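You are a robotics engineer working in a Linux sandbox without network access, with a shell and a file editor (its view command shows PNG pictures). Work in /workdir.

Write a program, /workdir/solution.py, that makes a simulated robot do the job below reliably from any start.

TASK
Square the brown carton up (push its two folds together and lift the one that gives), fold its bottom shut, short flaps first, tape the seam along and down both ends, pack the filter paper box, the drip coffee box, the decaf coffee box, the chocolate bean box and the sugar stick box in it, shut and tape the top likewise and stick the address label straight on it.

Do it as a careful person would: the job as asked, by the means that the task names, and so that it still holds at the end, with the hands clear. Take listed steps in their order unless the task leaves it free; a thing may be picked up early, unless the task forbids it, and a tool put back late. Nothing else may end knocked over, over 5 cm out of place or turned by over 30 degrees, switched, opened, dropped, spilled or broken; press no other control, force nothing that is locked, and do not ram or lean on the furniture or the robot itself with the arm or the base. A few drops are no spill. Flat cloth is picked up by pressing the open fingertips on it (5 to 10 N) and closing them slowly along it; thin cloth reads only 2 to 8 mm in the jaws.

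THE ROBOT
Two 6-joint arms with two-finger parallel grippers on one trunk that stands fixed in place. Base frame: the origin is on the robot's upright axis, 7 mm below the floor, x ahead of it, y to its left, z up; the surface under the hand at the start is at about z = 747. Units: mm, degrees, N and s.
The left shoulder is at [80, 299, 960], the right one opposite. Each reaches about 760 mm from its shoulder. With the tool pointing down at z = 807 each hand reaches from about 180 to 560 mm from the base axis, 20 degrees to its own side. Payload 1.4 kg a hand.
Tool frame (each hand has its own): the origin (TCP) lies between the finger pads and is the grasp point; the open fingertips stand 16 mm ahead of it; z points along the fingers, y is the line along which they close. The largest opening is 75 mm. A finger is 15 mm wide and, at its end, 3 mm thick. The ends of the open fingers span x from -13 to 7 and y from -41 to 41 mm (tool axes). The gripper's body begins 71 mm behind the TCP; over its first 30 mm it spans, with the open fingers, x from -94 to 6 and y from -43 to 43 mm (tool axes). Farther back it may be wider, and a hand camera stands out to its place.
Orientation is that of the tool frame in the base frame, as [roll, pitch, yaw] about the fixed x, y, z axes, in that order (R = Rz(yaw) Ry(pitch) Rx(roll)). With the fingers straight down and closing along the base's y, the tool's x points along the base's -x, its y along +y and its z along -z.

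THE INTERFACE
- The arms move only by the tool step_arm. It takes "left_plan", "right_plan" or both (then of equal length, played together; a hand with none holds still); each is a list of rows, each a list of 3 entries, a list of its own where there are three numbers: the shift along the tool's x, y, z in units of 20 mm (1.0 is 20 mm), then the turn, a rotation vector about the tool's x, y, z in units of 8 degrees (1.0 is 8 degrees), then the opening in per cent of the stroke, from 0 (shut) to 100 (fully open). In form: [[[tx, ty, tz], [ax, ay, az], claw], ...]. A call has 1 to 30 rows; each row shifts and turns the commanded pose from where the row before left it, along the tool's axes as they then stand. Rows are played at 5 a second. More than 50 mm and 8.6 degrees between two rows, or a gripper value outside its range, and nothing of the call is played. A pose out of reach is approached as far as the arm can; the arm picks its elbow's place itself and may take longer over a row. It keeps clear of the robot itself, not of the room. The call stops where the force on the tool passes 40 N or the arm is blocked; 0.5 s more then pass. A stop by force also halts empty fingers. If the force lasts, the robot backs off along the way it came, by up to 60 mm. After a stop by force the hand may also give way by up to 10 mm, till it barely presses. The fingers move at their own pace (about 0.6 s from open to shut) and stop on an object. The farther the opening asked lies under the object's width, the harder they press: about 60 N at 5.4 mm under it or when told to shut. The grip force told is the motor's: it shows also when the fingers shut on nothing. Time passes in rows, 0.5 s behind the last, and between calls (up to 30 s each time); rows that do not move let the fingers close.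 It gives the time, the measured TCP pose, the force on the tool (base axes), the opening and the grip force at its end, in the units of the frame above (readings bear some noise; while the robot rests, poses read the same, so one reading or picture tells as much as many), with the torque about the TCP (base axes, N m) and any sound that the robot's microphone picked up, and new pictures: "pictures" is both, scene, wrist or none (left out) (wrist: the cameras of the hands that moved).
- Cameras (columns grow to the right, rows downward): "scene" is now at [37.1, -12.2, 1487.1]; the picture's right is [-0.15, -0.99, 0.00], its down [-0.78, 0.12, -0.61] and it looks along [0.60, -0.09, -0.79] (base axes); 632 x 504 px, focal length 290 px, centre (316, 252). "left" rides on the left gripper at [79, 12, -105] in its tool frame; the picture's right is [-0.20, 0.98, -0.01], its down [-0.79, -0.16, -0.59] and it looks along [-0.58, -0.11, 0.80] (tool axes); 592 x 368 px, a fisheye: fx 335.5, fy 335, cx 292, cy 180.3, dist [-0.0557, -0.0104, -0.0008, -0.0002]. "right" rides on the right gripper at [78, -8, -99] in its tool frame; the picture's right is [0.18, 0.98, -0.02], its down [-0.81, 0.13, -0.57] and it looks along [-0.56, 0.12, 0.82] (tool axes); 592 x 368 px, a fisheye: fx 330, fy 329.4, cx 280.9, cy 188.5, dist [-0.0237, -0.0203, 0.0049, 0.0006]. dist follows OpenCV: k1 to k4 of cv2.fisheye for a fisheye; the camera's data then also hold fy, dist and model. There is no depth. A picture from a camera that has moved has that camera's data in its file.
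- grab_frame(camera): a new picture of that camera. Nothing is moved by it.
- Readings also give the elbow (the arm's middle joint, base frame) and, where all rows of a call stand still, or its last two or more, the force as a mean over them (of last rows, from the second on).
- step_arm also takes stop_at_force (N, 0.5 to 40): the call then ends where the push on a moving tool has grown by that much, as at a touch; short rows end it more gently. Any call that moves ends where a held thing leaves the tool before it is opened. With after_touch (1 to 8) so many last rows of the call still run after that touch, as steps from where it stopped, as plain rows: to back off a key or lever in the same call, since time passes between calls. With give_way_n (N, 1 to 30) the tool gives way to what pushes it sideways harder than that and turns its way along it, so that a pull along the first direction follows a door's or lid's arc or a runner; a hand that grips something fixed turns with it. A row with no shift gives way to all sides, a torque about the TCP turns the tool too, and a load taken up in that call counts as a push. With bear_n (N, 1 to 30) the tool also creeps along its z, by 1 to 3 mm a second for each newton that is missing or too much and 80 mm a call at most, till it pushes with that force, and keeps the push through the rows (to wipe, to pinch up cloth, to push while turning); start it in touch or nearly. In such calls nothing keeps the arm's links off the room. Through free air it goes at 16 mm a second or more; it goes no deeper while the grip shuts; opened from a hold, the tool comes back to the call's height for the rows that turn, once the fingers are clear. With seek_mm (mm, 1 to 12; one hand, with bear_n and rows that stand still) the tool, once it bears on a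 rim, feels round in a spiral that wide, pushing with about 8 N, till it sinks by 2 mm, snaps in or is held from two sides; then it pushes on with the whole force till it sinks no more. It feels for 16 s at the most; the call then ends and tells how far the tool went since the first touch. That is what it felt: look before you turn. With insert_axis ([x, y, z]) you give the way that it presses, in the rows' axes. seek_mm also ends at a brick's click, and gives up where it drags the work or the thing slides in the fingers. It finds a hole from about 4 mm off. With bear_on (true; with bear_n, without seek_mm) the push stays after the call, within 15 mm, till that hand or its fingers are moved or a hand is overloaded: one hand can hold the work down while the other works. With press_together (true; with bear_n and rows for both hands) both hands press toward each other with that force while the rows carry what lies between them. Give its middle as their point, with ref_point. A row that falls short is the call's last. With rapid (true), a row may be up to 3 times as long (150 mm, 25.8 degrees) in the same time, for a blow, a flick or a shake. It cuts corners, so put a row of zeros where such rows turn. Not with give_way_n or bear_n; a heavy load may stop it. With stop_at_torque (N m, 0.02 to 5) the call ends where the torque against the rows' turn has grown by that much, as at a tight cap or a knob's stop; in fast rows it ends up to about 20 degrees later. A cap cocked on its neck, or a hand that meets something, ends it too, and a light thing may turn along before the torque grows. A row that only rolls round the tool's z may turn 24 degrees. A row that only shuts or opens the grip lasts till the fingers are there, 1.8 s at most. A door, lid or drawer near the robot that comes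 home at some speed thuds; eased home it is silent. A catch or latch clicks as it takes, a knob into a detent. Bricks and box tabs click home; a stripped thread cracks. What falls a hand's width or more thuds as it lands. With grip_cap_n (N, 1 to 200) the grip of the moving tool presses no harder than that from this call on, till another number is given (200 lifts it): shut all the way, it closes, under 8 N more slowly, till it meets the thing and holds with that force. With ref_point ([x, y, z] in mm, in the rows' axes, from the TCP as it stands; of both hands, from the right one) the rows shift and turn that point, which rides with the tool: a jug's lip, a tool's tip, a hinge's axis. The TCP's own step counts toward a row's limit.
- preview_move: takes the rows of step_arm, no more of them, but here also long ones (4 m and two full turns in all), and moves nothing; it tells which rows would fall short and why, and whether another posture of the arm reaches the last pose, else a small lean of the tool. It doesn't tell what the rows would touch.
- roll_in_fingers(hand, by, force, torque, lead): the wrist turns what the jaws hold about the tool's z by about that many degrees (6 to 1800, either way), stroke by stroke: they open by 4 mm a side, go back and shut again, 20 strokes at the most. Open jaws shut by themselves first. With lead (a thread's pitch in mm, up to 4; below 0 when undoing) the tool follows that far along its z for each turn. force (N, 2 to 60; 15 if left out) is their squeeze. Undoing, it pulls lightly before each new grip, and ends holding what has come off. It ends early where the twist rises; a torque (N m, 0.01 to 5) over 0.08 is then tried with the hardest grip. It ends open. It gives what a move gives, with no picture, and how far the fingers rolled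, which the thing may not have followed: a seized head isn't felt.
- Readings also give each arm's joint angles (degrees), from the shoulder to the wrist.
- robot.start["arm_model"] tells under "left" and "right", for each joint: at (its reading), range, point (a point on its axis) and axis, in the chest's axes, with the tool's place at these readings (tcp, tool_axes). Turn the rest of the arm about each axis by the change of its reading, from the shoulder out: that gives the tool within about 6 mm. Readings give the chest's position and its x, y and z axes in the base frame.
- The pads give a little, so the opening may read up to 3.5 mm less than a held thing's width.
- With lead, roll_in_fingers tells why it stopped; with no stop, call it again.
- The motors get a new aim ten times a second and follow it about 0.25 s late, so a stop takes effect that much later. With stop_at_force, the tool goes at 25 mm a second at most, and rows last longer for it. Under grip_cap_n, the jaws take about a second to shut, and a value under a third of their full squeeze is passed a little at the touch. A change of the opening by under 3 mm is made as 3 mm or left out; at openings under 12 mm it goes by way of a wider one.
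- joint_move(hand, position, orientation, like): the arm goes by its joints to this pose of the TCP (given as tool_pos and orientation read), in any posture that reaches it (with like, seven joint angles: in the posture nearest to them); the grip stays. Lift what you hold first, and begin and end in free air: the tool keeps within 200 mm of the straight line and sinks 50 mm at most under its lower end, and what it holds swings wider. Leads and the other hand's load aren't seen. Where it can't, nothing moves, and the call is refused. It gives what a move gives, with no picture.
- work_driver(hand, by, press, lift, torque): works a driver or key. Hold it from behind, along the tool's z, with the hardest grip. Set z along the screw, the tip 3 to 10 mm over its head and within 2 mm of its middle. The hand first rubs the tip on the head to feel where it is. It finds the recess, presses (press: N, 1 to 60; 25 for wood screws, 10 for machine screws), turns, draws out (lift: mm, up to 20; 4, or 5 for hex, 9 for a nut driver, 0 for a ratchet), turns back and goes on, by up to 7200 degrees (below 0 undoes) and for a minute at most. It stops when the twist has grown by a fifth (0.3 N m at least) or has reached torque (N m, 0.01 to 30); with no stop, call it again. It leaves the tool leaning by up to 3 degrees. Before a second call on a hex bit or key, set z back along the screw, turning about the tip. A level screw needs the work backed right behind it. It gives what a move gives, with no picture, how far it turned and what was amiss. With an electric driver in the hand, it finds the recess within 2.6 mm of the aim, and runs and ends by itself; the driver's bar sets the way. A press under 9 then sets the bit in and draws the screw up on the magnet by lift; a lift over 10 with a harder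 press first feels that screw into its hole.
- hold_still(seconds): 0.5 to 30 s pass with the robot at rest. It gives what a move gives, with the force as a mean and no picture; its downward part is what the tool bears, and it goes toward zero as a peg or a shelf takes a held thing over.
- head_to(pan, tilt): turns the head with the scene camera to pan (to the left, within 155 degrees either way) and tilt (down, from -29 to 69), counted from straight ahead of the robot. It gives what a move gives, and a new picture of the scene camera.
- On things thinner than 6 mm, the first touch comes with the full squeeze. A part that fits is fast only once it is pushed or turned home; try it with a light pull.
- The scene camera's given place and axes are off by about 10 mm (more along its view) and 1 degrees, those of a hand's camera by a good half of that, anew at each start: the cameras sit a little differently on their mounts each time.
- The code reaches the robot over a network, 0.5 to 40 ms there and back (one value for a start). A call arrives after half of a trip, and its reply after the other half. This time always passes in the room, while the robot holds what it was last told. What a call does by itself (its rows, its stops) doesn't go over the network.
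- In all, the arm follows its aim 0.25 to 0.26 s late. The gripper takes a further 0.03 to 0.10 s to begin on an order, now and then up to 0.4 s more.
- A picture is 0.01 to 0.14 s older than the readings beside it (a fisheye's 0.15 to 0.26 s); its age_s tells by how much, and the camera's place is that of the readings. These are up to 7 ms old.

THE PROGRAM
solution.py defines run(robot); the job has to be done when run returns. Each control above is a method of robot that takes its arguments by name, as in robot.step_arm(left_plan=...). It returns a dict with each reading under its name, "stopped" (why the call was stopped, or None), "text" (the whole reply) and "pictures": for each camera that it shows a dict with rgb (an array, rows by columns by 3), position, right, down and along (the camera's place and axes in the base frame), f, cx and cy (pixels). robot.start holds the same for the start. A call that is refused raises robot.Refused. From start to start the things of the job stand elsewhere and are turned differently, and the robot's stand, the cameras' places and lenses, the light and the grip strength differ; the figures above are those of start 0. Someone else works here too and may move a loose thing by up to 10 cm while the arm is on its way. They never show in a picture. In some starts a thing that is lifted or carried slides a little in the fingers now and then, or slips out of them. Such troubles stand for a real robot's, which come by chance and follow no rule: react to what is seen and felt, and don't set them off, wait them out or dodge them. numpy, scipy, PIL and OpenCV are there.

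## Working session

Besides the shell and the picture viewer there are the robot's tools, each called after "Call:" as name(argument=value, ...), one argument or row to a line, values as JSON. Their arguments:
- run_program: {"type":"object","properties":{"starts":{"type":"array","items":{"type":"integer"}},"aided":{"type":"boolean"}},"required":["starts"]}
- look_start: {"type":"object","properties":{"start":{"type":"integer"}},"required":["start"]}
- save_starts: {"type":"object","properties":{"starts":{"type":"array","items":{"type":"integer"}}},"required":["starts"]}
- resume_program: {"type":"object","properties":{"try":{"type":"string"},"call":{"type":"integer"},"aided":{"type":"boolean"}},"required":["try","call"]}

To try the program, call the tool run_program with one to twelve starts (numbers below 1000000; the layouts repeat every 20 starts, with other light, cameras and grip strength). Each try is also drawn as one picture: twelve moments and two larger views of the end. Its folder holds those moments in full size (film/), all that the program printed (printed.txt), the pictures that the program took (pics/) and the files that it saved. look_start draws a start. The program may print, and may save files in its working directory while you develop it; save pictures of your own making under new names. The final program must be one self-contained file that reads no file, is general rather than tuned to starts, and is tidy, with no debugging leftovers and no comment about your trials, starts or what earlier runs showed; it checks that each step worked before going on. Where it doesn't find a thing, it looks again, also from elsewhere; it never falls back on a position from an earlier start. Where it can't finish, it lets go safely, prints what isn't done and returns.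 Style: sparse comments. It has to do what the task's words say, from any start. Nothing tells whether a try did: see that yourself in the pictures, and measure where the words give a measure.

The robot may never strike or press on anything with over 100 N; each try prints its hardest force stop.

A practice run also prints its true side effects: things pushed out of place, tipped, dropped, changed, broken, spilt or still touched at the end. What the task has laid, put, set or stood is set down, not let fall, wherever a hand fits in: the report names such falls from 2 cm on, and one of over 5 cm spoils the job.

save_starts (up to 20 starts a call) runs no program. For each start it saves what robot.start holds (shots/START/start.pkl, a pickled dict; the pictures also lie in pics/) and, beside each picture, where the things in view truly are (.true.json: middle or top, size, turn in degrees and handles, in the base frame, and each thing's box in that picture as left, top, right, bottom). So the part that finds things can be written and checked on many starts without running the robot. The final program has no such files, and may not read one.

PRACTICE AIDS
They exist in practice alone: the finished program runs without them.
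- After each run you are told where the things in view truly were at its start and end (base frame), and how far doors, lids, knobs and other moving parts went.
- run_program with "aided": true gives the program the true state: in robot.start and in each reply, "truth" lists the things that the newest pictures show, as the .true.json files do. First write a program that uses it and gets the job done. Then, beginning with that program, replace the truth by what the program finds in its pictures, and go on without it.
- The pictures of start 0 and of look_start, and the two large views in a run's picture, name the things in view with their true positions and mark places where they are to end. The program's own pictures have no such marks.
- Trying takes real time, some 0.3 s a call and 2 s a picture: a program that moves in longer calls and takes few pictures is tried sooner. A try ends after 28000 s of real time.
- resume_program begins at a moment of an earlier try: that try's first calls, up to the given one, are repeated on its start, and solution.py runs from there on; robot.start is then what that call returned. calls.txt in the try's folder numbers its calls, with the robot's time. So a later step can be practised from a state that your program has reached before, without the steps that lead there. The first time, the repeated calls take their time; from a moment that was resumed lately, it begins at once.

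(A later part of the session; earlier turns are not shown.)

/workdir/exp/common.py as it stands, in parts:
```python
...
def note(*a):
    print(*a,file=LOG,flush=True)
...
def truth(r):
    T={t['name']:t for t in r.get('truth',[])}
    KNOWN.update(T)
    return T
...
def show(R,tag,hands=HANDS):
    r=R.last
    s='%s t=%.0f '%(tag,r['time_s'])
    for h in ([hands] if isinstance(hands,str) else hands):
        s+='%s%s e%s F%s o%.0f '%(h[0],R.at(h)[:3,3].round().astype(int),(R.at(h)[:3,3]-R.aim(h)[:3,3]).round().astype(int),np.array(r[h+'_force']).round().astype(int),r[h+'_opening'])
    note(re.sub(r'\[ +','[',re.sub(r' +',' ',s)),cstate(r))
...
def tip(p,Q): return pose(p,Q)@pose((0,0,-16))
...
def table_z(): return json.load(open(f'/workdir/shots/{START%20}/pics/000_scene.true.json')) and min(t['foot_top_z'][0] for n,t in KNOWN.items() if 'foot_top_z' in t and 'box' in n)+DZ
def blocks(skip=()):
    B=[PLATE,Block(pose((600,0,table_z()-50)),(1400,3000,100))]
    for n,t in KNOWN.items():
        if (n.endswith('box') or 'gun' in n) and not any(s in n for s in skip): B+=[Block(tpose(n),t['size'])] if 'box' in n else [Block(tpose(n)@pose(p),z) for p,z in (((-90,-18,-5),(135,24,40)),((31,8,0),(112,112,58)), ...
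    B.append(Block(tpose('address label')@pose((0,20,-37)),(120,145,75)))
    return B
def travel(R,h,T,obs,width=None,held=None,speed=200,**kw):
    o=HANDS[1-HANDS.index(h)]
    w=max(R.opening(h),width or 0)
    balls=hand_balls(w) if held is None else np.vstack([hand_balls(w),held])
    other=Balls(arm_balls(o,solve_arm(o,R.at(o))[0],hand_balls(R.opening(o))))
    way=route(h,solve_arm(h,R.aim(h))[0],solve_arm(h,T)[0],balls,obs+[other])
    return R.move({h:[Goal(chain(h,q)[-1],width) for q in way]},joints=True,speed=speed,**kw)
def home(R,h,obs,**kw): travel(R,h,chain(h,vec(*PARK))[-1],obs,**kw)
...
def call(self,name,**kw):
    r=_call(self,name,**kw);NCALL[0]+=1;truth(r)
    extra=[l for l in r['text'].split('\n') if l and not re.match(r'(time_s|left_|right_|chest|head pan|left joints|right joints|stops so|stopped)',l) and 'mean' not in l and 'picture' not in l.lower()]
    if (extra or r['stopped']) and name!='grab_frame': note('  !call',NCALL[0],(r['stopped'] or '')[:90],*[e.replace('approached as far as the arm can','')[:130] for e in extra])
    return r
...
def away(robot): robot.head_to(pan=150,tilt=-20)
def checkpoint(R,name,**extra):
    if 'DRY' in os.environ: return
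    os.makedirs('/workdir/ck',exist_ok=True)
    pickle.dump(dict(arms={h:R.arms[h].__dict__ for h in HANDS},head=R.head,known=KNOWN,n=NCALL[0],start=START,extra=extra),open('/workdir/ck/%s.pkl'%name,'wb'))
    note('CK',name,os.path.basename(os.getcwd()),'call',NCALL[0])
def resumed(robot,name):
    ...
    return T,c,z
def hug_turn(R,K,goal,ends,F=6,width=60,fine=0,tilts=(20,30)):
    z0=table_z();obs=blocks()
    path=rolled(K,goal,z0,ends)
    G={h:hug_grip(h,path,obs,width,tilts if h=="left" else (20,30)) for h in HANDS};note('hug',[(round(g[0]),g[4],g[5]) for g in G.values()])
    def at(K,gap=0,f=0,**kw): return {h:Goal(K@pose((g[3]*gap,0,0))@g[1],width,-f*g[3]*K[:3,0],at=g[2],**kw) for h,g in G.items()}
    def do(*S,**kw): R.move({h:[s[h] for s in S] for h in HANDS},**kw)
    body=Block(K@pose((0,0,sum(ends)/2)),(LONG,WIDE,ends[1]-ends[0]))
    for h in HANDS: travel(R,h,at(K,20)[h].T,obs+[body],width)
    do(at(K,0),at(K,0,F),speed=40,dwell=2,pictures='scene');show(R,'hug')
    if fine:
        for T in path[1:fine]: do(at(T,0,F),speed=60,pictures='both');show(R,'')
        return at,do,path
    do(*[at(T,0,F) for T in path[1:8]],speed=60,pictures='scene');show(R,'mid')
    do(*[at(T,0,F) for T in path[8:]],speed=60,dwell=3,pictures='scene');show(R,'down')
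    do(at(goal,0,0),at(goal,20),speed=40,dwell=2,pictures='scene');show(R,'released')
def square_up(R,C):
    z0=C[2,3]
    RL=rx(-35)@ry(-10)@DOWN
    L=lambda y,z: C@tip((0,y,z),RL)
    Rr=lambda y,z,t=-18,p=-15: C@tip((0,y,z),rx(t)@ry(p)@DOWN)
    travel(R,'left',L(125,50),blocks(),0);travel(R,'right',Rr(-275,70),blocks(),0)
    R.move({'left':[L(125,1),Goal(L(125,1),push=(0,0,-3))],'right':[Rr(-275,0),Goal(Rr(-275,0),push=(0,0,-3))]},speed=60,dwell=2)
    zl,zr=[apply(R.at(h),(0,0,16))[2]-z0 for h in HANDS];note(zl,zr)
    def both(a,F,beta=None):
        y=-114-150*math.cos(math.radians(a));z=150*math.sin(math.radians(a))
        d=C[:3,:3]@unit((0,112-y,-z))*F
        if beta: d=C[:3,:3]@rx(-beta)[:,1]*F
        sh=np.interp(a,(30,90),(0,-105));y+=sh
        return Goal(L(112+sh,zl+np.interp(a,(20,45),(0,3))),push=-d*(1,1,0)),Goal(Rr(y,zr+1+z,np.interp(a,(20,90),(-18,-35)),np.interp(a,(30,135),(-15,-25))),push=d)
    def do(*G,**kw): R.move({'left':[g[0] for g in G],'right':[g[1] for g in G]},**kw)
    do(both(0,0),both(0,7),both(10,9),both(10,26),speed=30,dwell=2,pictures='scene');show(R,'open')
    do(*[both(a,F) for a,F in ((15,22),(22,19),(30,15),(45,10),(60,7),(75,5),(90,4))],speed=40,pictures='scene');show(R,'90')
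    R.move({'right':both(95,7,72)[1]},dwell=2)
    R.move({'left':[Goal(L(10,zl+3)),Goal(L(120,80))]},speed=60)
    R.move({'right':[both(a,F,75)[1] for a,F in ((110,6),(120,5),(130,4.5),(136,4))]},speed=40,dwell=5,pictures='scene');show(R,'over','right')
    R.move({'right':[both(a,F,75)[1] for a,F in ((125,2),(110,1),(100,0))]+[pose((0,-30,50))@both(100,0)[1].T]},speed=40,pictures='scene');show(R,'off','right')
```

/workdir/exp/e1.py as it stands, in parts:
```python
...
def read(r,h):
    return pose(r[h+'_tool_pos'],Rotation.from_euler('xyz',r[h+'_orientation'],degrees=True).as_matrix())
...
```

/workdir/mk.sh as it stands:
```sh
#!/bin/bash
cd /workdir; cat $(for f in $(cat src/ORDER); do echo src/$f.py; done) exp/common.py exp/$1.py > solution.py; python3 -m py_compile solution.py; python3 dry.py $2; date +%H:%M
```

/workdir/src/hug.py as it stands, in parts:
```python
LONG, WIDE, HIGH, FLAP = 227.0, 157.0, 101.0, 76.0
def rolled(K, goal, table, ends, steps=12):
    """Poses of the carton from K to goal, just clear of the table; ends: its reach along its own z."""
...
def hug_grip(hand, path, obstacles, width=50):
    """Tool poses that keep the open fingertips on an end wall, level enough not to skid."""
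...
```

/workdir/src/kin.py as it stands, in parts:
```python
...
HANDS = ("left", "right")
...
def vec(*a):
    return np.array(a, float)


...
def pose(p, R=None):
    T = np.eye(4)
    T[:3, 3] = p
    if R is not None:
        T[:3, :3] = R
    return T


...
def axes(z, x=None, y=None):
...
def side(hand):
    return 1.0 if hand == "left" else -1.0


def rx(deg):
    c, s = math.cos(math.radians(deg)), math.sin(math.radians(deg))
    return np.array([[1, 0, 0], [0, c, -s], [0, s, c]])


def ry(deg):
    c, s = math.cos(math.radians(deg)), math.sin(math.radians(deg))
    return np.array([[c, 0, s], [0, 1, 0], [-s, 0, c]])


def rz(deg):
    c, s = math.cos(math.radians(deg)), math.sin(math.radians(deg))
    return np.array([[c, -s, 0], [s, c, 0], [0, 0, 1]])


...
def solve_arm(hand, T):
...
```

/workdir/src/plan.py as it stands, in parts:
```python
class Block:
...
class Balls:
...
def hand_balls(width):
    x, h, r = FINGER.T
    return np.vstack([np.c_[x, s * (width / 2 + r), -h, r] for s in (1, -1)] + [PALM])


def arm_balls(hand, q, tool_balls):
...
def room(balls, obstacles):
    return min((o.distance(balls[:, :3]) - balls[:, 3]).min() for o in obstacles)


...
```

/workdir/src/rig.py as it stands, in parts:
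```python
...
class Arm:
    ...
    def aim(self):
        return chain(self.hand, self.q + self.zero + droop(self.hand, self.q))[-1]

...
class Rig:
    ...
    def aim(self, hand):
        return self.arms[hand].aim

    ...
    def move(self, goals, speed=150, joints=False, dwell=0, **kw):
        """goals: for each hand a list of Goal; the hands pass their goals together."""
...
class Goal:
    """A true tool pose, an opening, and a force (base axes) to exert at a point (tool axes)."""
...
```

View /workdir/start0/pics/000_scene.png

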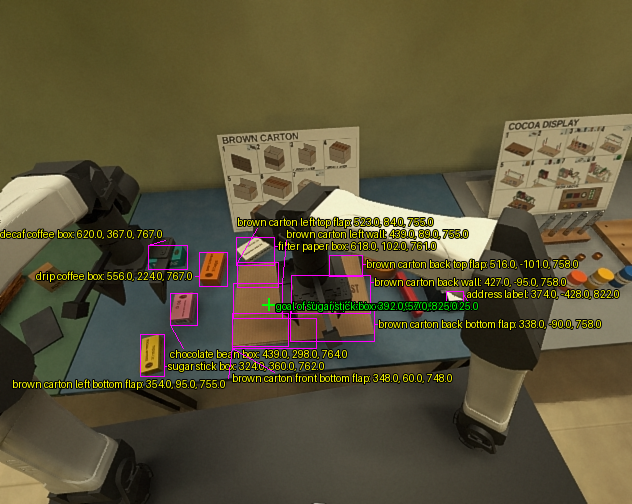

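```bash
cd /workdir && python3 - <<'E'
import re
s=open('exp/common.py').read()
i=s.index('def hug_turn');j=s.index('def square_up')
s=s[:i]+'''def hug_turn(R,K,goal,ends,F=6,width=50):
    z0=table_z();obs=blocks()
    path=rolled(K,goal,z0,ends)
    G={h:hug_grip(h,path,obs,width) for h in HANDS};note('hug',[(round(g[0]),g[4],g[5]) for g in G.values()])
    def at(i,gap=0,f=0,**kw): return {h:Goal(pose(g[3]*gap*path[i][:3,0])@g[1][i],width,-f*g[3]*path[i][:3,0],at=g[2],**kw) for h,g in G.items()}
    def do(*S,**kw): R.move({h:[s[h] for s in S] for h in HANDS},**kw)
    body=Block(K@pose((0,0,sum(ends)/2)),(LONG,WIDE,ends[1]-ends[0]))
    for h in HANDS: travel(R,h,at(0,20)[h].T,obs+[body],width)
    do(at(0,0),at(0,0,F),speed=40,dwell=2,pictures='scene');show(R,'hug')
    do(*[at(i,0,F) for i in range(1,8)],speed=60,pictures='scene');show(R,'mid')
    do(*[at(i,0,F) for i in range(8,len(path))],speed=60,dwell=3,pictures='scene');show(R,'down')
    do(at(-1,0,0),at(-1,20),speed=40,dwell=2,pictures='scene');show(R,'released')
'''+s[j:]
open('exp/common.py','w').write(s)
E
cat > exp/e15.py <<'E'
def run(robot):
    R,x=resumed(robot,'sq3');z0=table_z()
    K=pose((433,-66,z0+WIDE/2),rz(-4)@axes((1,0,0),x=(0,1,0)))
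    goal=pose((420,10,z0+HIGH/2+FLAP),axes((0,0,-1),x=(0,1,0)))
    hug_turn(R,K,goal,(-127,127))
    body=Block(goal,(LONG+20,WIDE+20,254))
    for h in HANDS: home(R,h,blocks()+[body])
    T=truth(R.call('grab_frame',camera='scene'))
    for n,t in T.items():
        if 'carton' in n: note(n[13:],t.get('centre'),t.get('now'),t.get('yaw'),t.get('tilt'))
    checkpoint(R,'up1')
    away(robot)
E
./mk.sh e15
```

```text
hug [(11, 160, -24), (12, 30, 24)]
released t=21 l[449 163 890] e[0 2 -4] F[0 0 0] o50 r[451 -1
dry ok
01:57
```

Call:
resume_program(
  try="018_start0",
  call=39,
  aided=true,
)

```text
start 0: the program ran to its end; ended at 109 s after 10 calls; force stops 0; side effects: none; picture: runs/031_start0/film.png
truly, at the start (base frame, mm): brown carton middle [436.0, 54.0, 748.0], turned -94.0 degrees; filter paper box middle [618.0, 102.0, 761.0], turned 123.0 degrees; brown carton inside top [392.0, 57.0, 825.0], turned -94.0 degrees; drip coffee box middle [556.0, 224.0, 767.0], turned -10.0 degrees; decaf coffee box middle [620.0, 367.0, 767.0], turned 90.0 degrees; chocolate bean box middle [439.0, 298.0, 764.0], turned 178.0 degrees; sugar stick box middle [324.0, 360.0, 762.0], turned 8.0 degrees; address label middle [374.0, -428.0, 822.0], turned -94.0 degrees; brown carton back bottom flap middle [338.0, -90.0, 758.0], turned to 0.0 degrees (shut 90.0, open 0.0); brown carton front bottom flap middle [348.0, 60.0, 748.0], turned to 0.0 degrees (shut 90.0, open 0.0); brown carton back wall middle [427.0, -95.0, 758.0], turned to 178.0 degrees (shut 90.0, open 0.0); brown carton left bottom flap middle [354.0, 95.0, 755.0], turned to 0.0 degrees (shut 90.0, open 0.0); brown carton left wall middle [439.0, 89.0, 755.0], turned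 to 2.0 degrees (shut 90.0, open 0.0); brown carton back top flap middle [516.0, -101.0, 758.0], turned to 0.0 degrees (shut 90.0, open 0.0); brown carton front top flap middle [525.0, 49.0, 748.0], turned to 0.0 degrees (shut 90.0, open 0.0); brown carton left top flap middle [523.0, 84.0, 755.0], turned to 0.0 degrees (shut 90.0, open 0.0)
truly, at the end (base frame, mm): brown carton middle [349.0, 7.0, 873.0], turned -91.0 degrees; filter paper box middle [623.0, 99.0, 761.0], turned 122.0 degrees; brown carton inside top [425.0, 7.0, 918.0], turned -91.0 degrees; drip coffee box middle [556.0, 224.0, 767.0], turned -10.0 degrees; decaf coffee box middle [620.0, 367.0, 767.0], turned 90.0 degrees; chocolate bean box middle [439.0, 298.0, 764.0], turned 178.0 degrees; address label middle [374.0, -428.0, 822.0], turned -94.0 degrees; label feeder middle [407.0, -430.0, 784.0], turned -94.0 degrees; red tape gun middle [468.0, -283.0, 776.0], turned 6.0 degrees; brown carton left bottom flap middle [427.0, 118.0, 958.0], turned to -0.0 degrees (shut 90.0, open 0.0); roast sample tin middle [350.0, -766.0, 778.0], turned -94.0 degrees; brown carton left wall middle [427.0, 118.0, 873.0], turned to 89.5 degrees (shut 90.0, open 0.0); brown carton right bottom flap middle [424.0, -106.0, 958.0], turned to -0.0 degrees (shut 90.0, open 0.0); brown carton right wall middle [424.0, -106.0, 873.0], turned to 89.5 degrees (shut 90.0, open 0.0); brown carton left top flap middle [427.0, 117.0, 788.0], turned to 1.1 degrees (shut 90.0, open 0.0); brown carton right top flap middle [424.0, -105.0, 788.0], turned to 0.4 degrees (shut 90.0, open 0.0)
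truly, parts that move: brown carton back bottom flap turns from 90 (shut) to 0 (open) degrees: 0 at the start, 0 to 0 on the way, 0 at the end; brown carton front bottom flap turns from 90 (shut) to 0 (open) degrees: 0 at the start, 0 to 0.2 on the way, 0.2 at the end; brown carton back wall turns from 90 (shut) to 0 (open) degrees: 178 at the start, 89.8 to 178 on the way, 90.5 at the end; brown carton left bottom flap turns from 90 (shut) to 0 (open) degrees: 0 at the start, 0 to 0 on the way, -0 at the end; brown carton left wall turns from 90 (shut) to 0 (open) degrees: 2 at the start, 2 to 90.2 on the way, 89.5 at the end; brown carton back top flap turns from 90 (shut) to 0 (open) degrees: 0 at the start, 0 to 0.1 on the way, 0.1 at the end; brown carton front top flap turns from 90 (shut) to 0 (open) degrees: 0 at the start, 0 to 0 on the way, 0 at the end; brown carton left top flap turns from 90 (shut) to 0 (open) degrees: 0 at the start, 0 to 1.1 on the way, 1.1 at the end
```

```bash
cd /workdir && ./L
```

```text
runs/031_start0
hug [(11, 160, -24), (12, 30, 24)]
hug t=88 l[416 67 850] e[1 1 -2] F[0 7 1] o50 r[396 -194 851] e[-2 0 -3] F[-1 -7 1] o50  C[437 -70 748] y-95 t0 bw=90 ltf=1 lw=90 rw=90 
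mid t=92 l[434 104 934] e[-1 1 -4] F[-1 5 0] o50 r[425 -157 939] e[-2 1 -3] F[0 -7 0] o50  C[372 -30 852] y-93 t46 bw=90 ltf=1 lw=90 rw=90 
down t=96 l[447 141 890] e[-2 1 -4] F[-1 4 0] o50 r[451 -119 893] e[0 1 -1] F[0 -6 0] o50  C[350   7 877] y-90 t90 bw=91 ltf=1 lw=89 rw=89 
released t=98 l[449 163 893] e[0 2 -1] F[-1 -1 1] o50 r[452 -140 893] e[1 0 -1] F[-1 1 2] o50  C[349   7 873] y-91 t90 bw=90 ltf=1 lw=90 rw=90 
 [349.0, 7.0, 873.0] None -91.0 90
inside None None -91.0 None
left bottom flap [427.0, 118.0, 958.0] -0.0 None None
left wall [427.0, 118.0, 873.0] 89.5 None None
right bottom flap [424.0, -106.0, 958.0] -0.0 None None
right wall [424.0, -106.0, 873.0] 89.5 None None
CK up1 031_start0 call 48
```

View /workdir/runs/031_start0/film.png

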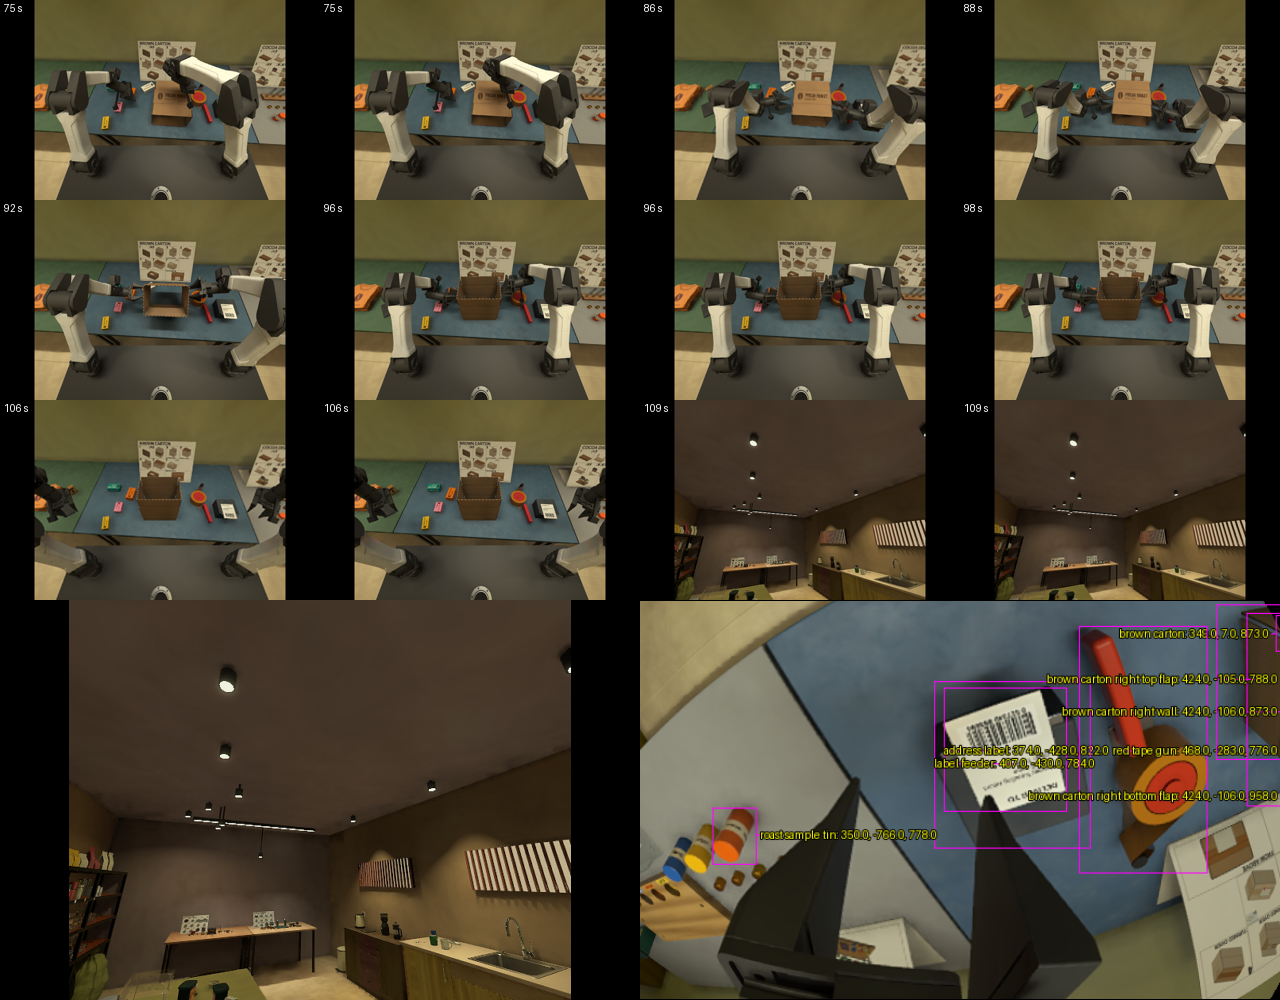

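```bash
cd /workdir && tail -3 runs/031_start0/calls.txt | cut -c1-100 && cat > exp/e16.py <<'E'
def run(robot):
    R,x=resumed(robot,'up1');z0=table_z()
    F=pose((425,7,z0+177),rz(-1))
    body=Block(F@pose((0,0,-50)),(WIDE,LONG,254))
    def at(h,a,r=52):
        s=side(h);tilt=np.interp(a,(0,135),(55,35))
        p=vec(0,s*110,0)+rx(s*a)@vec(0,s*5,r)
        return F@tip(p,ry(-12)@axes(rx(-s*tilt)@vec(0,0,-1),x=(0,s,0)))
    def do(*A,**kw): R.move({h:[at(h,*a) for a in A] for h in HANDS},pictures='scene',**kw)
    for h in HANDS: travel(R,h,at(h,-25),blocks()+[body],0)
    for a in (0,20,45,70,90): do((a,),speed=40,dwell=2);show(R,str(a))
    do((70,),(45,),(20,),(0,),speed=60,dwell=2);show(R,'back')
    for top in (110,135):
        do((45,),(70,),(90,),(top,),speed=60,dwell=2);show(R,str(top))
        do((90,),(70,),(45,),(20,),speed=60,dwell=2);show(R,'back')
    do((20,),dwell=20);show(R,'wait')
    checkpoint(R,'fl1')
    away(robot)
E
./mk.sh e16
```

```text
47 106.0 s step_arm
48 106.0 s grab_frame
49 108.8 s head_to
wait t=36 l[426 117 989] e[1 1 9] F[0 0 0] o0 r[417 -105 982
dry ok
01:58
```

Call:
resume_program(
  try="031_start0",
  call=48,
  aided=true,
)

```text
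start 0: the program ran to its end; ended at 145 s after 14 calls; force stops 0; side effects: none; picture: runs/032_start0/film.png
truly, at the start (base frame, mm): brown carton middle [436.0, 54.0, 748.0], turned -94.0 degrees; filter paper box middle [618.0, 102.0, 761.0], turned 123.0 degrees; brown carton inside top [392.0, 57.0, 825.0], turned -94.0 degrees; drip coffee box middle [556.0, 224.0, 767.0], turned -10.0 degrees; decaf coffee box middle [620.0, 367.0, 767.0], turned 90.0 degrees; chocolate bean box middle [439.0, 298.0, 764.0], turned 178.0 degrees; sugar stick box middle [324.0, 360.0, 762.0], turned 8.0 degrees; address label middle [374.0, -428.0, 822.0], turned -94.0 degrees; brown carton back bottom flap middle [338.0, -90.0, 758.0], turned to 0.0 degrees (shut 90.0, open 0.0); brown carton front bottom flap middle [348.0, 60.0, 748.0], turned to 0.0 degrees (shut 90.0, open 0.0); brown carton back wall middle [427.0, -95.0, 758.0], turned to 178.0 degrees (shut 90.0, open 0.0); brown carton left bottom flap middle [354.0, 95.0, 755.0], turned to 0.0 degrees (shut 90.0, open 0.0); brown carton left wall middle [439.0, 89.0, 755.0], turned to 2.0 degrees (shut 90.0, open 0.0); brown carton back top flap middle [516.0, -101.0, 758.0], turned to 0.0 degrees (shut 90.0, open 0.0); brown carton front top flap middle [525.0, 49.0, 748.0], turned to 0.0 degrees (shut 90.0, open 0.0); brown carton left top flap middle [523.0, 84.0, 755.0], turned to 0.0 degrees (shut 90.0, open 0.0)
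truly, at the end (base frame, mm): brown carton middle [355.0, 6.0, 873.0], turned -90.0 degrees; filter paper box middle [623.0, 99.0, 761.0], turned 122.0 degrees; brown carton inside top [432.0, 5.0, 918.0], turned -90.0 degrees; drip coffee box middle [556.0, 224.0, 767.0], turned -10.0 degrees; decaf coffee box middle [620.0, 367.0, 767.0], turned 90.0 degrees; chocolate bean box middle [439.0, 298.0, 764.0], turned 178.0 degrees; brown carton left bottom flap middle [431.0, 82.0, 941.0], turned to 56.1 degrees (shut 90.0, open 0.0); brown carton right bottom flap middle [433.0, -79.0, 942.0], turned to 55.1 degrees (shut 90.0, open 0.0); brown carton left wall middle [432.0, 114.0, 873.0], turned to 87.3 degrees (shut 90.0, open 0.0); brown carton right wall middle [431.0, -110.0, 873.0], turned to 87.3 degrees (shut 90.0, open 0.0); brown carton front bottom flap middle [355.0, 6.0, 962.0], turned to -0.2 degrees (shut 90.0, open 0.0); brown carton back bottom flap middle [509.0, -2.0, 962.0], turned to -0.1 degrees (shut 90.0, open 0.0); brown carton back wall middle [508.0, -2.0, 873.0], turned to 92.7 degrees (shut 90.0, open 0.0); brown carton left top flap middle [432.0, 113.0, 788.0], turned to 1.1 degrees (shut 90.0, open 0.0); brown carton right top flap middle [431.0, -110.0, 788.0], turned to 0.4 degrees (shut 90.0, open 0.0); brown carton front top flap middle [356.0, 6.0, 784.0], turned to 1.0 degrees (shut 90.0, open 0.0)
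truly, parts that move: brown carton back bottom flap turns from 90 (shut) to 0 (open) degrees: 0 at the start, -0.1 to 0 on the way, -0.1 at the end; brown carton front bottom flap turns from 90 (shut) to 0 (open) degrees: 0 at the start, -0.2 to 0.2 on the way, -0.2 at the end; brown carton back wall turns from 90 (shut) to 0 (open) degrees: 178 at the start, 89.8 to 178 on the way, 92.7 at the end; brown carton left bottom flap turns from 90 (shut) to 0 (open) degrees: 0 at the start, 0 to 108.6 on the way, 56.1 at the end; brown carton left wall turns from 90 (shut) to 0 (open) degrees: 2 at the start, 2 to 90.2 on the way, 87.3 at the end; brown carton back top flap turns from 90 (shut) to 0 (open) degrees: 0 at the start, 0 to 0.1 on the way, 0.1 at the end; brown carton front top flap turns from 90 (shut) to 0 (open) degrees: 0 at the start, 0 to 1 on the way, 1 at the end; brown carton left top flap turns from 90 (shut) to 0 (open) degrees: 0 at the start, 0 to 1.1 on the way, 1.1 at the end
```

```bash
cd /workdir && ./L
```

```text
runs/032_start0
0 t=117 l[423 138 976] e[-2 3 -5] F[1 1 -1] o0 r[422 -121 985] e[1 0 4] F[0 -2 0] o0  C[349   4 873] y-90 t90 bw=92 lbf=1 ltf=1 lw=88 rbf=2 rw=88 
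20 t=119 l[428 128 977] e[3 12 -4] F[0 3 -1] o0 r[425 -111 975] e[4 -9 -5] F[-2 -4 0] o0  C[349   4 873] y-90 t90 bw=92 lbf=10 lw=88 rbf=11 rw=88 
45 t=120 l[430 113 968] e[6 17 -3] F[-2 5 1] o0 r[428 -97 968] e[7 -15 -3] F[-1 -5 1] o0  C[349   4 873] y-90 t90 bw=92 lbf=27 ltf=1 lw=88 rbf=28 rw=88 
70 t=122 l[430 96 956] e[6 15 2] F[-1 4 5] o0 r[429 -81 957] e[7 -14 3] F[-1 -4 3] o0  C[349   4 873] y-90 t90 bw=92 lbf=50 ltf=1 lw=88 rbf=49 rw=88 
90 t=123 l[430 88 942] e[7 12 6] F[0 3 4] o0 r[429 -72 944] e[8 -11 7] F[-1 -4 5] o0  C[351   4 873] y-90 t90 bw=92 lbf=74 ltf=1 lw=88 rbf=72 rw=88 
back t=126 l[427 137 981] e[2 1 0] F[1 0 0] o0 r[421 -120 981] e[1 1 0] F[1 0 0] o0  C[346   5 873] y-91 t90 bw=92 lbf=36 lw=88 rbf=35 rw=88 
110 t=129 l[427 78 928] e[4 2 9] F[0 1 4] o0 r[426 -61 929] e[5 1 10] F[-1 -2 4] o0  C[354   5 873] y-90 t90 bw=92 lbf=94 ltf=1 lw=88 rbf=92 rw=88 
back t=131 l[425 118 980] e[0 1 0] F[0 0 -1] o0 r[421 -102 981] e[0 0 1] F[1 1 0] o0  C[351   5 873] y-90 t90 bw=92 lbf=48 ltf=1 lw=88 rbf=47 rw=88 
135 t=134 l[432 75 914] e[9 -11 14] F[0 0 3] o0 r[430 -60 915] e[9 12 16] F[1 2 4] o0  C[357   5 873] y-90 t90 bw=93 lbf=109 ltf=1 lw=87 rbf=107 rw=87 
back t=137 l[426 118 980] e[1 1 0] F[1 0 -1] o0 r[421 -101 981] e[0 1 1] F[1 0 1] o0  C[355   6 873] y-90 t90 bw=93 lbf=56 ltf=1 lw=87 rbf=55 rw=87 
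wait t=142 l[426 118 980] e[1 1 0] F[0 0 0] o0 r[421 -101 981] e[0 1 1] F[1 0 -1] o0  C[355   6 873] y-90 t90 bw=93 lbf=56 ltf=1 lw=87 rbf=55 rw=87 
CK fl1 032_start0 call 61
```

```bash
cd /workdir && cat > exp/e17.py <<'E'
def run(robot):
    R,x=resumed(robot,'fl1');z0=table_z()
    F=pose((432,2,z0+177),rz(-1))
    body=Block(F@pose((0,0,-50)),(WIDE,LONG,254))
    def at(h,a,f=0,r=55):
        s=side(h);tilt=50
        p=vec(-s*76,0,0)+ry(s*a)@vec(-s*5,s*3,r)
        return Goal(F@tip(p,ry(-35 if h=='left' else 0)@axes(rx(-s*tilt)@vec(0,0,-1),x=(0,s,0))),push=f*F[:3,:3]@ry(s*a)@vec(s,0,0))
    def do(*A,**kw): R.move({h:[at(h,*a) for a in A] for h in HANDS},pictures='both',**kw)
    for a in (-25,0,45,90):
        B={h:arm_balls(h,solve_arm(h,at(h,a).T)[0],hand_balls(0)) for h in HANDS};note(a,room(B['left'],[Balls(B['right'])]),[solve_arm(h,at(h,a).T)[1] for h in HANDS])
    R.move({h:pose((0,side(h)*40,20))@R.aim(h) for h in HANDS})
    for h in HANDS: travel(R,h,at(h,-25).T,blocks()+[body],0)
    for a in ((0,0),(10,4),(20,6),(45,6),(70,6),(90,6)): do(a,speed=40,dwell=2);show(R,str(a))
    do((70,2),(45,),(20,),speed=60,dwell=2);show(R,'back')
    checkpoint(R,'fl2')
    away(robot)
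E
./mk.sh e17
```

```text
-25 171.56347997948612 [np.float64(38.118508281423715), 0.6097933977521564]
0 148.74401681612144 [np.float64(42.74178856857105), 8.877949090704817]
45 73.0718855081206 [np.float64(47.427029953948534), 29.171033090454273]
90 34.68726029753014 [np.float64(45.87340983711064), np.float64(44.76444302693988)]
back t=19 l[360 21 981] e[-4 2 -1] F[0 0 0] o0 r[495 -16 980
dry ok
02:00
```

Call:
resume_program(
  try="032_start0",
  call=61,
  aided=true,
)

```text
start 0: the program ran to its end; ended at 164 s after 11 calls; force stops 0; side effects: mo carton front bottom is still touched; mo carton back bottom is still touched; picture: runs/033_start0/film.png
truly, at the start (base frame, mm): brown carton middle [436.0, 54.0, 748.0], turned -94.0 degrees; filter paper box middle [618.0, 102.0, 761.0], turned 123.0 degrees; brown carton inside top [392.0, 57.0, 825.0], turned -94.0 degrees; drip coffee box middle [556.0, 224.0, 767.0], turned -10.0 degrees; decaf coffee box middle [620.0, 367.0, 767.0], turned 90.0 degrees; chocolate bean box middle [439.0, 298.0, 764.0], turned 178.0 degrees; sugar stick box middle [324.0, 360.0, 762.0], turned 8.0 degrees; address label middle [374.0, -428.0, 822.0], turned -94.0 degrees; brown carton back bottom flap middle [338.0, -90.0, 758.0], turned to 0.0 degrees (shut 90.0, open 0.0); brown carton front bottom flap middle [348.0, 60.0, 748.0], turned to 0.0 degrees (shut 90.0, open 0.0); brown carton back wall middle [427.0, -95.0, 758.0], turned to 178.0 degrees (shut 90.0, open 0.0); brown carton left bottom flap middle [354.0, 95.0, 755.0], turned to 0.0 degrees (shut 90.0, open 0.0); brown carton left wall middle [439.0, 89.0, 755.0], turned to 2.0 degrees (shut 90.0, open 0.0); brown carton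 back top flap middle [516.0, -101.0, 758.0], turned to 0.0 degrees (shut 90.0, open 0.0); brown carton front top flap middle [525.0, 49.0, 748.0], turned to 0.0 degrees (shut 90.0, open 0.0); brown carton left top flap middle [523.0, 84.0, 755.0], turned to 0.0 degrees (shut 90.0, open 0.0)
truly, at the end (base frame, mm): brown carton middle [355.0, 24.0, 893.0], turned -104.0 degrees; filter paper box middle [623.0, 99.0, 761.0], turned 122.0 degrees; drip coffee box middle [556.0, 224.0, 767.0], turned -10.0 degrees; decaf coffee box middle [620.0, 367.0, 767.0], turned 90.0 degrees; brown carton front bottom flap middle [366.0, 22.0, 981.0], turned to 1.4 degrees (shut 90.0, open 0.0); brown carton back bottom flap middle [511.0, -13.0, 962.0], turned to 4.6 degrees (shut 90.0, open 0.0); brown carton right bottom flap middle [418.0, -74.0, 953.0], turned to 55.1 degrees (shut 90.0, open 0.0); brown carton left bottom flap middle [456.0, 83.0, 950.0], turned to 56.1 degrees (shut 90.0, open 0.0); brown carton back wall middle [503.0, -12.0, 874.0], turned to 90.1 degrees (shut 90.0, open 0.0); brown carton front top flap middle [345.0, 25.0, 805.0], turned to 1.3 degrees (shut 90.0, open 0.0); brown carton right wall middle [403.0, -103.0, 885.0], turned to 89.9 degrees (shut 90.0, open 0.0); brown carton left wall middle [455.0, 114.0, 882.0], turned to 89.9 degrees (shut 90.0, open 0.0); brown carton right top flap middle [392.0, -102.0, 801.0], turned to 0.4 degrees (shut 90.0, open 0.0); brown carton back top flap middle [492.0, -11.0, 786.0], turned to -0.1 degrees (shut 90.0, open 0.0); carton leaflet middle [790.0, -43.0, 879.0], turned -94.0 degrees
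truly, parts that move: brown carton back bottom flap turns from 90 (shut) to 0 (open) degrees: 0 at the start, -0.1 to 4.7 on the way, 4.6 at the end; brown carton front bottom flap turns from 90 (shut) to 0 (open) degrees: 0 at the start, -0.2 to 4.5 on the way, 1.4 at the end; brown carton back wall turns from 90 (shut) to 0 (open) degrees: 178 at the start, 90.1 to 178 on the way, 90.1 at the end; brown carton left bottom flap turns from 90 (shut) to 0 (open) degrees: 0 at the start, 0 to 108.6 on the way, 56.1 at the end; brown carton left wall turns from 90 (shut) to 0 (open) degrees: 2 at the start, 2 to 89.9 on the way, 89.9 at the end; brown carton back top flap turns from 90 (shut) to 0 (open) degrees: 0 at the start, -0.1 to 7 on the way, -0.1 at the end; brown carton front top flap turns from 90 (shut) to 0 (open) degrees: 0 at the start, -4.5 to 1.3 on the way, 1.3 at the end; brown carton left top flap turns from 90 (shut) to 0 (open) degrees: 0 at the start, 0 to 1.1 on the way, 1.1 at the end
```

```bash
cd /workdir && ./L
```

```text
runs/033_start0
-25 171.56347997948612 [np.float64(38.118508281423715), 0.6097933977521564]
0 148.74401681612144 [np.float64(42.74178856857105), 8.877949090704817]
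45 73.0718855081206 [np.float64(47.427029953948534), 29.171033090454273]
90 34.68726029753014 [np.float64(45.87340983711064), np.float64(44.76444302693988)]
(0, 0) t=152 l[342 20 976] e[-3 2 -8] F[-1 1 -1] o0 r[516 -14 985] e[3 1 0] F[3 1 1] o0  C[360   6 873] y-92 t90 bbf=1 btf=2 bw=92 ftf=1 lbf=56 lw=88 rbf=55 rw=88 
(10, 4) t=153 l[350 22 975] e[-5 4 -8] F[-7 1 1] o0 r[510 -15 986] e[7 0 0] F[8 -1 2] o0  C[362   6 873] y-95 t90 bbf=5 btf=2 bw=90 fbf=4 lbf=56 lw=90 rbf=55 rw=90 
(20, 6) t=155 l[354 21 973] e[-10 3 -9] F[-9 2 3] o0 r[511 -18 985] e[18 -4 1] F[9 -1 5] o0  C[365   6 873] y-96 t90 bbf=5 btf=2 bw=90 fbf=4 ftf=-1 lbf=56 lw=90 rbf=55 rw=90 
(45, 6) t=156 l[354 17 946] e[-31 -1 -25] F[-9 2 3] o0 r[512 -21 985] e[40 -7 12] F[11 -1 6] o0  C[367   5 873] y-97 t90 bbf=5 btf=1 bw=90 fbf=4 lbf=56 lw=90 rbf=55 rw=90 
(70, 6) t=158 l[359 16 934] e[-42 -2 -18] F[-15 5 14] o0 r[518 -22 984] e[60 -9 30] F[13 -1 8] o0  C[372   4 873] y-97 t90 bbf=5 bw=90 fbf=4 ftf=-4 lbf=56 lw=90 rbf=55 rw=90 
(90, 6) t=159 l[367 20 905] e[-39 2 -29] F[-10 1 7] o0 r[528 -24 984] e[75 -10 48] F[8 -3 10] o0  C[384  10 873] y-100 t90 bbf=5 btf=7 bw=90 fbf=4 ftf=-1 lbf=56 lw=90 rbf=55 rw=90 
back t=162 l[344 29 955] e[-20 11 -26] F[-2 0 -2] o0 r[509 -18 988] e[15 -4 4] F[-1 -1 0] o0  C[355  24 893] y-104 t97 bbf=5 bw=90 fbf=1 ftf=1 lbf=56 lw=90 rbf=55 rw=90 
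CK fl2 033_start0 call 71
```

```bash
cd /workdir && cat > exp/e18.py <<'E'
def run(robot):
    R,x=resumed(robot,'fl1');z0=table_z()
    F=pose((432,2,z0+177),rz(-1))
    def at(h,a,f=0,r=55):
        s=side(h);tilt=np.interp(a,(0,110,170),(55,35,12))
        p=vec(0,s*111,-2)+rx(s*a)@vec(0,s*6,r)
        return Goal(F@tip(p,ry(-12)@axes(rx(-s*tilt)@vec(0,0,-1),x=(0,s,0))),push=f*F[:3,:3]@rx(s*a)@vec(0,-s,0))
    def do(*A,**kw): R.move({h:[at(h,*a) for a in A] for h in HANDS},pictures='scene',**kw)
    for a in (90,120,140,160,170):
        B={h:arm_balls(h,solve_arm(h,at(h,a).T)[0],hand_balls(0)) for h in HANDS};note(a,round(room(B['left'],[Balls(B['right'])])),[round(solve_arm(h,at(h,a).T)[1]) for h in HANDS])
    do((50,0),(70,3),(90,4),speed=60,dwell=2);show(R,'90')
    for a in (110,125,140,155,170): do((a,5),speed=40,dwell=2);show(R,str(a))
    do((150,3),(120,1),(90,0),(50,0),speed=60,dwell=2);show(R,'back')
    checkpoint(R,'fl2')
    away(robot)
E
./mk.sh e18
```

```text
90 51 [53, 55]
120 31 [53, 55]
140 24 [51, 52]
160 28 [48, 49]
170 33 [46, 47]
back t=12 l[432 87 978] e[1 1 9] F[0 0 0] o0 r[427 -84 974] 
dry ok
02:02
```

Call:
resume_program(
  try="032_start0",
  call=61,
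  aided=true,
)

```text
start 0: the program ran to its end; ended at 157 s after 8 calls; force stops 0; side effects: none; picture: runs/034_start0/film.png
truly, at the start (base frame, mm): brown carton middle [436.0, 54.0, 748.0], turned -94.0 degrees; filter paper box middle [618.0, 102.0, 761.0], turned 123.0 degrees; brown carton inside top [392.0, 57.0, 825.0], turned -94.0 degrees; drip coffee box middle [556.0, 224.0, 767.0], turned -10.0 degrees; decaf coffee box middle [620.0, 367.0, 767.0], turned 90.0 degrees; chocolate bean box middle [439.0, 298.0, 764.0], turned 178.0 degrees; sugar stick box middle [324.0, 360.0, 762.0], turned 8.0 degrees; address label middle [374.0, -428.0, 822.0], turned -94.0 degrees; brown carton back bottom flap middle [338.0, -90.0, 758.0], turned to 0.0 degrees (shut 90.0, open 0.0); brown carton front bottom flap middle [348.0, 60.0, 748.0], turned to 0.0 degrees (shut 90.0, open 0.0); brown carton back wall middle [427.0, -95.0, 758.0], turned to 178.0 degrees (shut 90.0, open 0.0); brown carton left bottom flap middle [354.0, 95.0, 755.0], turned to 0.0 degrees (shut 90.0, open 0.0); brown carton left wall middle [439.0, 89.0, 755.0], turned to 2.0 degrees (shut 90.0, open 0.0); brown carton back top flap middle [516.0, -101.0, 758.0], turned to 0.0 degrees (shut 90.0, open 0.0); brown carton front top flap middle [525.0, 49.0, 748.0], turned to 0.0 degrees (shut 90.0, open 0.0); brown carton left top flap middle [523.0, 84.0, 755.0], turned to 0.0 degrees (shut 90.0, open 0.0)
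truly, at the end (base frame, mm): brown carton middle [357.0, 2.0, 873.0], turned -90.0 degrees; filter paper box middle [623.0, 99.0, 761.0], turned 122.0 degrees; brown carton inside top [434.0, 2.0, 918.0], turned -90.0 degrees; brown carton left bottom flap middle [433.0, 73.0, 912.0], turned to 101.8 degrees (shut 90.0, open 0.0); brown carton right bottom flap middle [436.0, -76.0, 912.0], turned to 102.2 degrees (shut 90.0, open 0.0); brown carton right wall middle [434.0, -113.0, 873.0], turned to 87.4 degrees (shut 90.0, open 0.0); brown carton left wall middle [434.0, 110.0, 873.0], turned to 87.4 degrees (shut 90.0, open 0.0); brown carton back bottom flap middle [511.0, -5.0, 962.0], turned to -0.1 degrees (shut 90.0, open 0.0); brown carton front bottom flap middle [357.0, 2.0, 962.0], turned to -0.3 degrees (shut 90.0, open 0.0); brown carton back wall middle [511.0, -5.0, 873.0], turned to 92.6 degrees (shut 90.0, open 0.0); brown carton left top flap middle [434.0, 110.0, 788.0], turned to 1.1 degrees (shut 90.0, open 0.0); brown carton right top flap middle [434.0, -113.0, 788.0], turned to 0.4 degrees (shut 90.0, open 0.0); brown carton back top flap middle [510.0, -5.0, 784.0], turned to 1.5 degrees (shut 90.0, open 0.0); brown carton front top flap middle [357.0, 2.0, 784.0], turned to 0.1 degrees (shut 90.0, open 0.0); carton leaflet middle [790.0, -43.0, 879.0], turned -94.0 degrees
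truly, parts that move: brown carton back bottom flap turns from 90 (shut) to 0 (open) degrees: 0 at the start, -0.1 to 0 on the way, -0.1 at the end; brown carton front bottom flap turns from 90 (shut) to 0 (open) degrees: 0 at the start, -0.3 to 0 on the way, -0.3 at the end; brown carton back wall turns from 90 (shut) to 0 (open) degrees: 178 at the start, 92.6 to 178 on the way, 92.6 at the end; brown carton left bottom flap turns from 90 (shut) to 0 (open) degrees: 0 at the start, 0 to 168.9 on the way, 101.8 at the end; brown carton left wall turns from 90 (shut) to 0 (open) degrees: 2 at the start, 2 to 87.4 on the way, 87.4 at the end; brown carton back top flap turns from 90 (shut) to 0 (open) degrees: 0 at the start, 0 to 1.5 on the way, 1.5 at the end; brown carton front top flap turns from 90 (shut) to 0 (open) degrees: 0 at the start, 0 to 0.1 on the way, 0.1 at the end; brown carton left top flap turns from 90 (shut) to 0 (open) degrees: 0 at the start, 0 to 1.1 on the way, 1.1 at the end
```

```bash
cd /workdir && ./L
```

```text
runs/034_start0
90 51 [53, 55]
120 31 [53, 55]
140 24 [51, 52]
160 28 [48, 49]
170 33 [46, 47]
90 t=144 l[425 74 925] e[-6 6 -11] F[0 0 4] o0 r[423 -67 930] e[-5 -3 -6] F[0 -2 4] o0  C[354   5 873] y-90 t90 bw=93 lbf=98 ltf=1 lw=87 rbf=93 rw=87 
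110 t=146 l[421 77 903] e[-9 9 -14] F[0 0 3] o0 r[423 -69 908] e[-5 -5 -9] F[0 2 3] o0  C[354   5 873] y-90 t90 bw=93 lbf=120 ltf=1 lw=87 rbf=120 rw=87 
125 t=147 l[422 83 891] e[-9 10 -13] F[-2 -1 2] o0 r[422 -73 894] e[-6 -5 -11] F[-2 2 1] o0  C[354   5 873] y-90 t90 bw=93 lbf=135 ltf=1 lw=87 rbf=138 rw=87 
140 t=149 l[423 92 882] e[-8 13 -12] F[-2 -1 1] o0 r[422 -84 887] e[-5 -8 -8] F[-1 2 1] o0  C[354   5 873] y-90 t90 bw=93 lbf=149 ltf=1 lw=87 rbf=154 rw=87 
155 t=150 l[424 103 877] e[-6 14 -8] F[-2 -2 1] o0 r[423 -88 884] e[-5 -3 -2] F[-2 3 3] o0  C[354   5 873] y-90 t90 bw=93 lbf=163 ltf=1 lw=87 rbf=161 rw=87 
170 t=151 l[426 106 876] e[-4 5 -5] F[0 -5 0] o0 r[424 -93 882] e[-2 4 2] F[-2 4 1] o0  C[357   4 873] y-90 t90 bw=93 lbf=169 ltf=1 lw=87 rbf=165 rw=87 
back t=155 l[432 88 966] e[0 2 -3] F[0 0 -1] o0 r[428 -82 968] e[0 0 -1] F[1 1 0] o0  C[357   2 873] y-90 t90 bw=93 lbf=102 ltf=1 lw=87 rbf=102 rw=87 
CK fl2 034_start0 call 68
```

```bash
cd /workdir && cat > exp/e19.py <<'E'
def run(robot):
    R,x=resumed(robot,'fl1');z0=table_z()
    F=pose((432,2,z0+177),rz(-1))
    def at(h,a,f=0,r=55):
        s=side(h);tilt=np.interp(a,(0,110,170),(55,35,12))
        p=vec(0,s*111,-2)+rx(s*a)@vec(0,s*6,r)
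        return Goal(F@tip(p,ry(-12)@axes(rx(-s*tilt)@vec(0,0,-1),x=(0,s,0))),push=f*F[:3,:3]@rx(s*a)@vec(0,-s,0))
    def do(*A,**kw): R.move({h:[at(h,*a) for a in A] for h in HANDS},pictures='scene',**kw);return [truth(R.last).get('brown carton %s bottom flap'%h,{}).get('now') for h in HANDS]
    for dw in (1,1,1,25,100,1):
        a=do((50,0),(70,2),(90,3),(112,4),speed=90,dwell=dw)
        note(dw,a,do((90,0),(50,0),speed=90,dwell=2),R.last['time_s'])
    away(robot)
E
./mk.sh e19
```

```text
1 [None, None] [None, None] 4.199999999999999
1 [None, None] [None, None] 8.2
1 [None, None] [None, None] 12.2
25 [None, None] [None, None] 21.499999999999996
100 [None, None] [None, None] 46.8
1 [None, None] [None, None] 50.8
1 [None, None] [None, None] 50.8
dry ok
02:03
```

Call:
resume_program(
  try="032_start0",
  call=61,
  aided=true,
)

```text
start 0: the program ran to its end; ended at 196 s after 17 calls; force stops 0; side effects: none; picture: runs/035_start0/film.png
truly, at the start (base frame, mm): brown carton middle [436.0, 54.0, 748.0], turned -94.0 degrees; filter paper box middle [618.0, 102.0, 761.0], turned 123.0 degrees; brown carton inside top [392.0, 57.0, 825.0], turned -94.0 degrees; drip coffee box middle [556.0, 224.0, 767.0], turned -10.0 degrees; decaf coffee box middle [620.0, 367.0, 767.0], turned 90.0 degrees; chocolate bean box middle [439.0, 298.0, 764.0], turned 178.0 degrees; sugar stick box middle [324.0, 360.0, 762.0], turned 8.0 degrees; address label middle [374.0, -428.0, 822.0], turned -94.0 degrees; brown carton back bottom flap middle [338.0, -90.0, 758.0], turned to 0.0 degrees (shut 90.0, open 0.0); brown carton front bottom flap middle [348.0, 60.0, 748.0], turned to 0.0 degrees (shut 90.0, open 0.0); brown carton back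 wall middle [427.0, -95.0, 758.0], turned to 178.0 degrees (shut 90.0, open 0.0); brown carton left bottom flap middle [354.0, 95.0, 755.0], turned to 0.0 degrees (shut 90.0, open 0.0); brown carton left wall middle [439.0, 89.0, 755.0], turned to 2.0 degrees (shut 90.0, open 0.0); brown carton back top flap middle [516.0, -101.0, 758.0], turned to 0.0 degrees (shut 90.0, open 0.0); brown carton front top flap middle [525.0, 49.0, 748.0], turned to 0.0 degrees (shut 90.0, open 0.0); brown carton left top flap middle [523.0, 84.0, 755.0], turned to 0.0 degrees (shut 90.0, open 0.0)
truly, at the end (base frame, mm): brown carton middle [362.0, 5.0, 873.0], turned -90.0 degrees; filter paper box middle [623.0, 99.0, 761.0], turned 122.0 degrees; brown carton left bottom flap middle [437.0, 77.0, 932.0], turned to 71.6 degrees (shut 90.0, open 0.0); brown carton right bottom flap middle [440.0, -74.0, 932.0], turned to 71.8 degrees (shut 90.0, open 0.0); brown carton right wall middle [438.0, -110.0, 873.0], turned to 87.4 degrees (shut 90.0, open 0.0); brown carton left wall middle [439.0, 114.0, 873.0], turned to 87.4 degrees (shut 90.0, open 0.0); brown carton front bottom flap middle [361.0, 5.0, 962.0], turned to -0.5 degrees (shut 90.0, open 0.0); brown carton back bottom flap middle [515.0, -2.0, 962.0], turned to -0.2 degrees (shut 90.0, open 0.0); brown carton back wall middle [515.0, -2.0, 873.0], turned to 92.6 degrees (shut 90.0, open 0.0); brown carton right top flap middle [438.0, -110.0, 788.0], turned to 0.4 degrees (shut 90.0, open 0.0); brown carton left top flap middle [439.0, 113.0, 788.0], turned to 1.1 degrees (shut 90.0, open 0.0); brown carton front top flap middle [362.0, 5.0, 784.0], turned to 1.2 degrees (shut 90.0, open 0.0); brown carton back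 top flap middle [515.0, -2.0, 784.0], turned to 0.3 degrees (shut 90.0, open 0.0); carton leaflet middle [790.0, -43.0, 879.0], turned -94.0 degrees
truly, parts that move: brown carton back bottom flap turns from 90 (shut) to 0 (open) degrees: 0 at the start, -0.2 to 0 on the way, -0.2 at the end; brown carton front bottom flap turns from 90 (shut) to 0 (open) degrees: 0 at the start, -0.5 to 0 on the way, -0.5 at the end; brown carton back wall turns from 90 (shut) to 0 (open) degrees: 178 at the start, 92.6 to 178 on the way, 92.6 at the end; brown carton left bottom flap turns from 90 (shut) to 0 (open) degrees: 0 at the start, 0 to 119.9 on the way, 71.6 at the end; brown carton left wall turns from 90 (shut) to 0 (open) degrees: 2 at the start, 2 to 87.4 on the way, 87.4 at the end; brown carton back top flap turns from 90 (shut) to 0 (open) degrees: 0 at the start, 0 to 0.3 on the way, 0.3 at the end; brown carton front top flap turns from 90 (shut) to 0 (open) degrees: 0 at the start, 0 to 1.2 on the way, 1.2 at the end; brown carton left top flap turns from 90 (shut) to 0 (open) degrees: 0 at the start, 0 to 1.1 on the way, 1.1 at the end
```

```bash
cd /workdir && ./L
```

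```text
runs/035_start0
1 [117.2, 115.5] [60.6, 59.5] 146.3
1 [117.9, 116.7] [63.3, 62.3] 150.4
1 [116.9, 119.0] [65.1, 65.0] 154.6
25 [117.5, 120.9] [69.7, 71.7] 164.0
100 [118.9, 119.9] [71.4, 71.8] 189.6
1 [119.9, 120.0] [71.6, 71.8] 193.6
```

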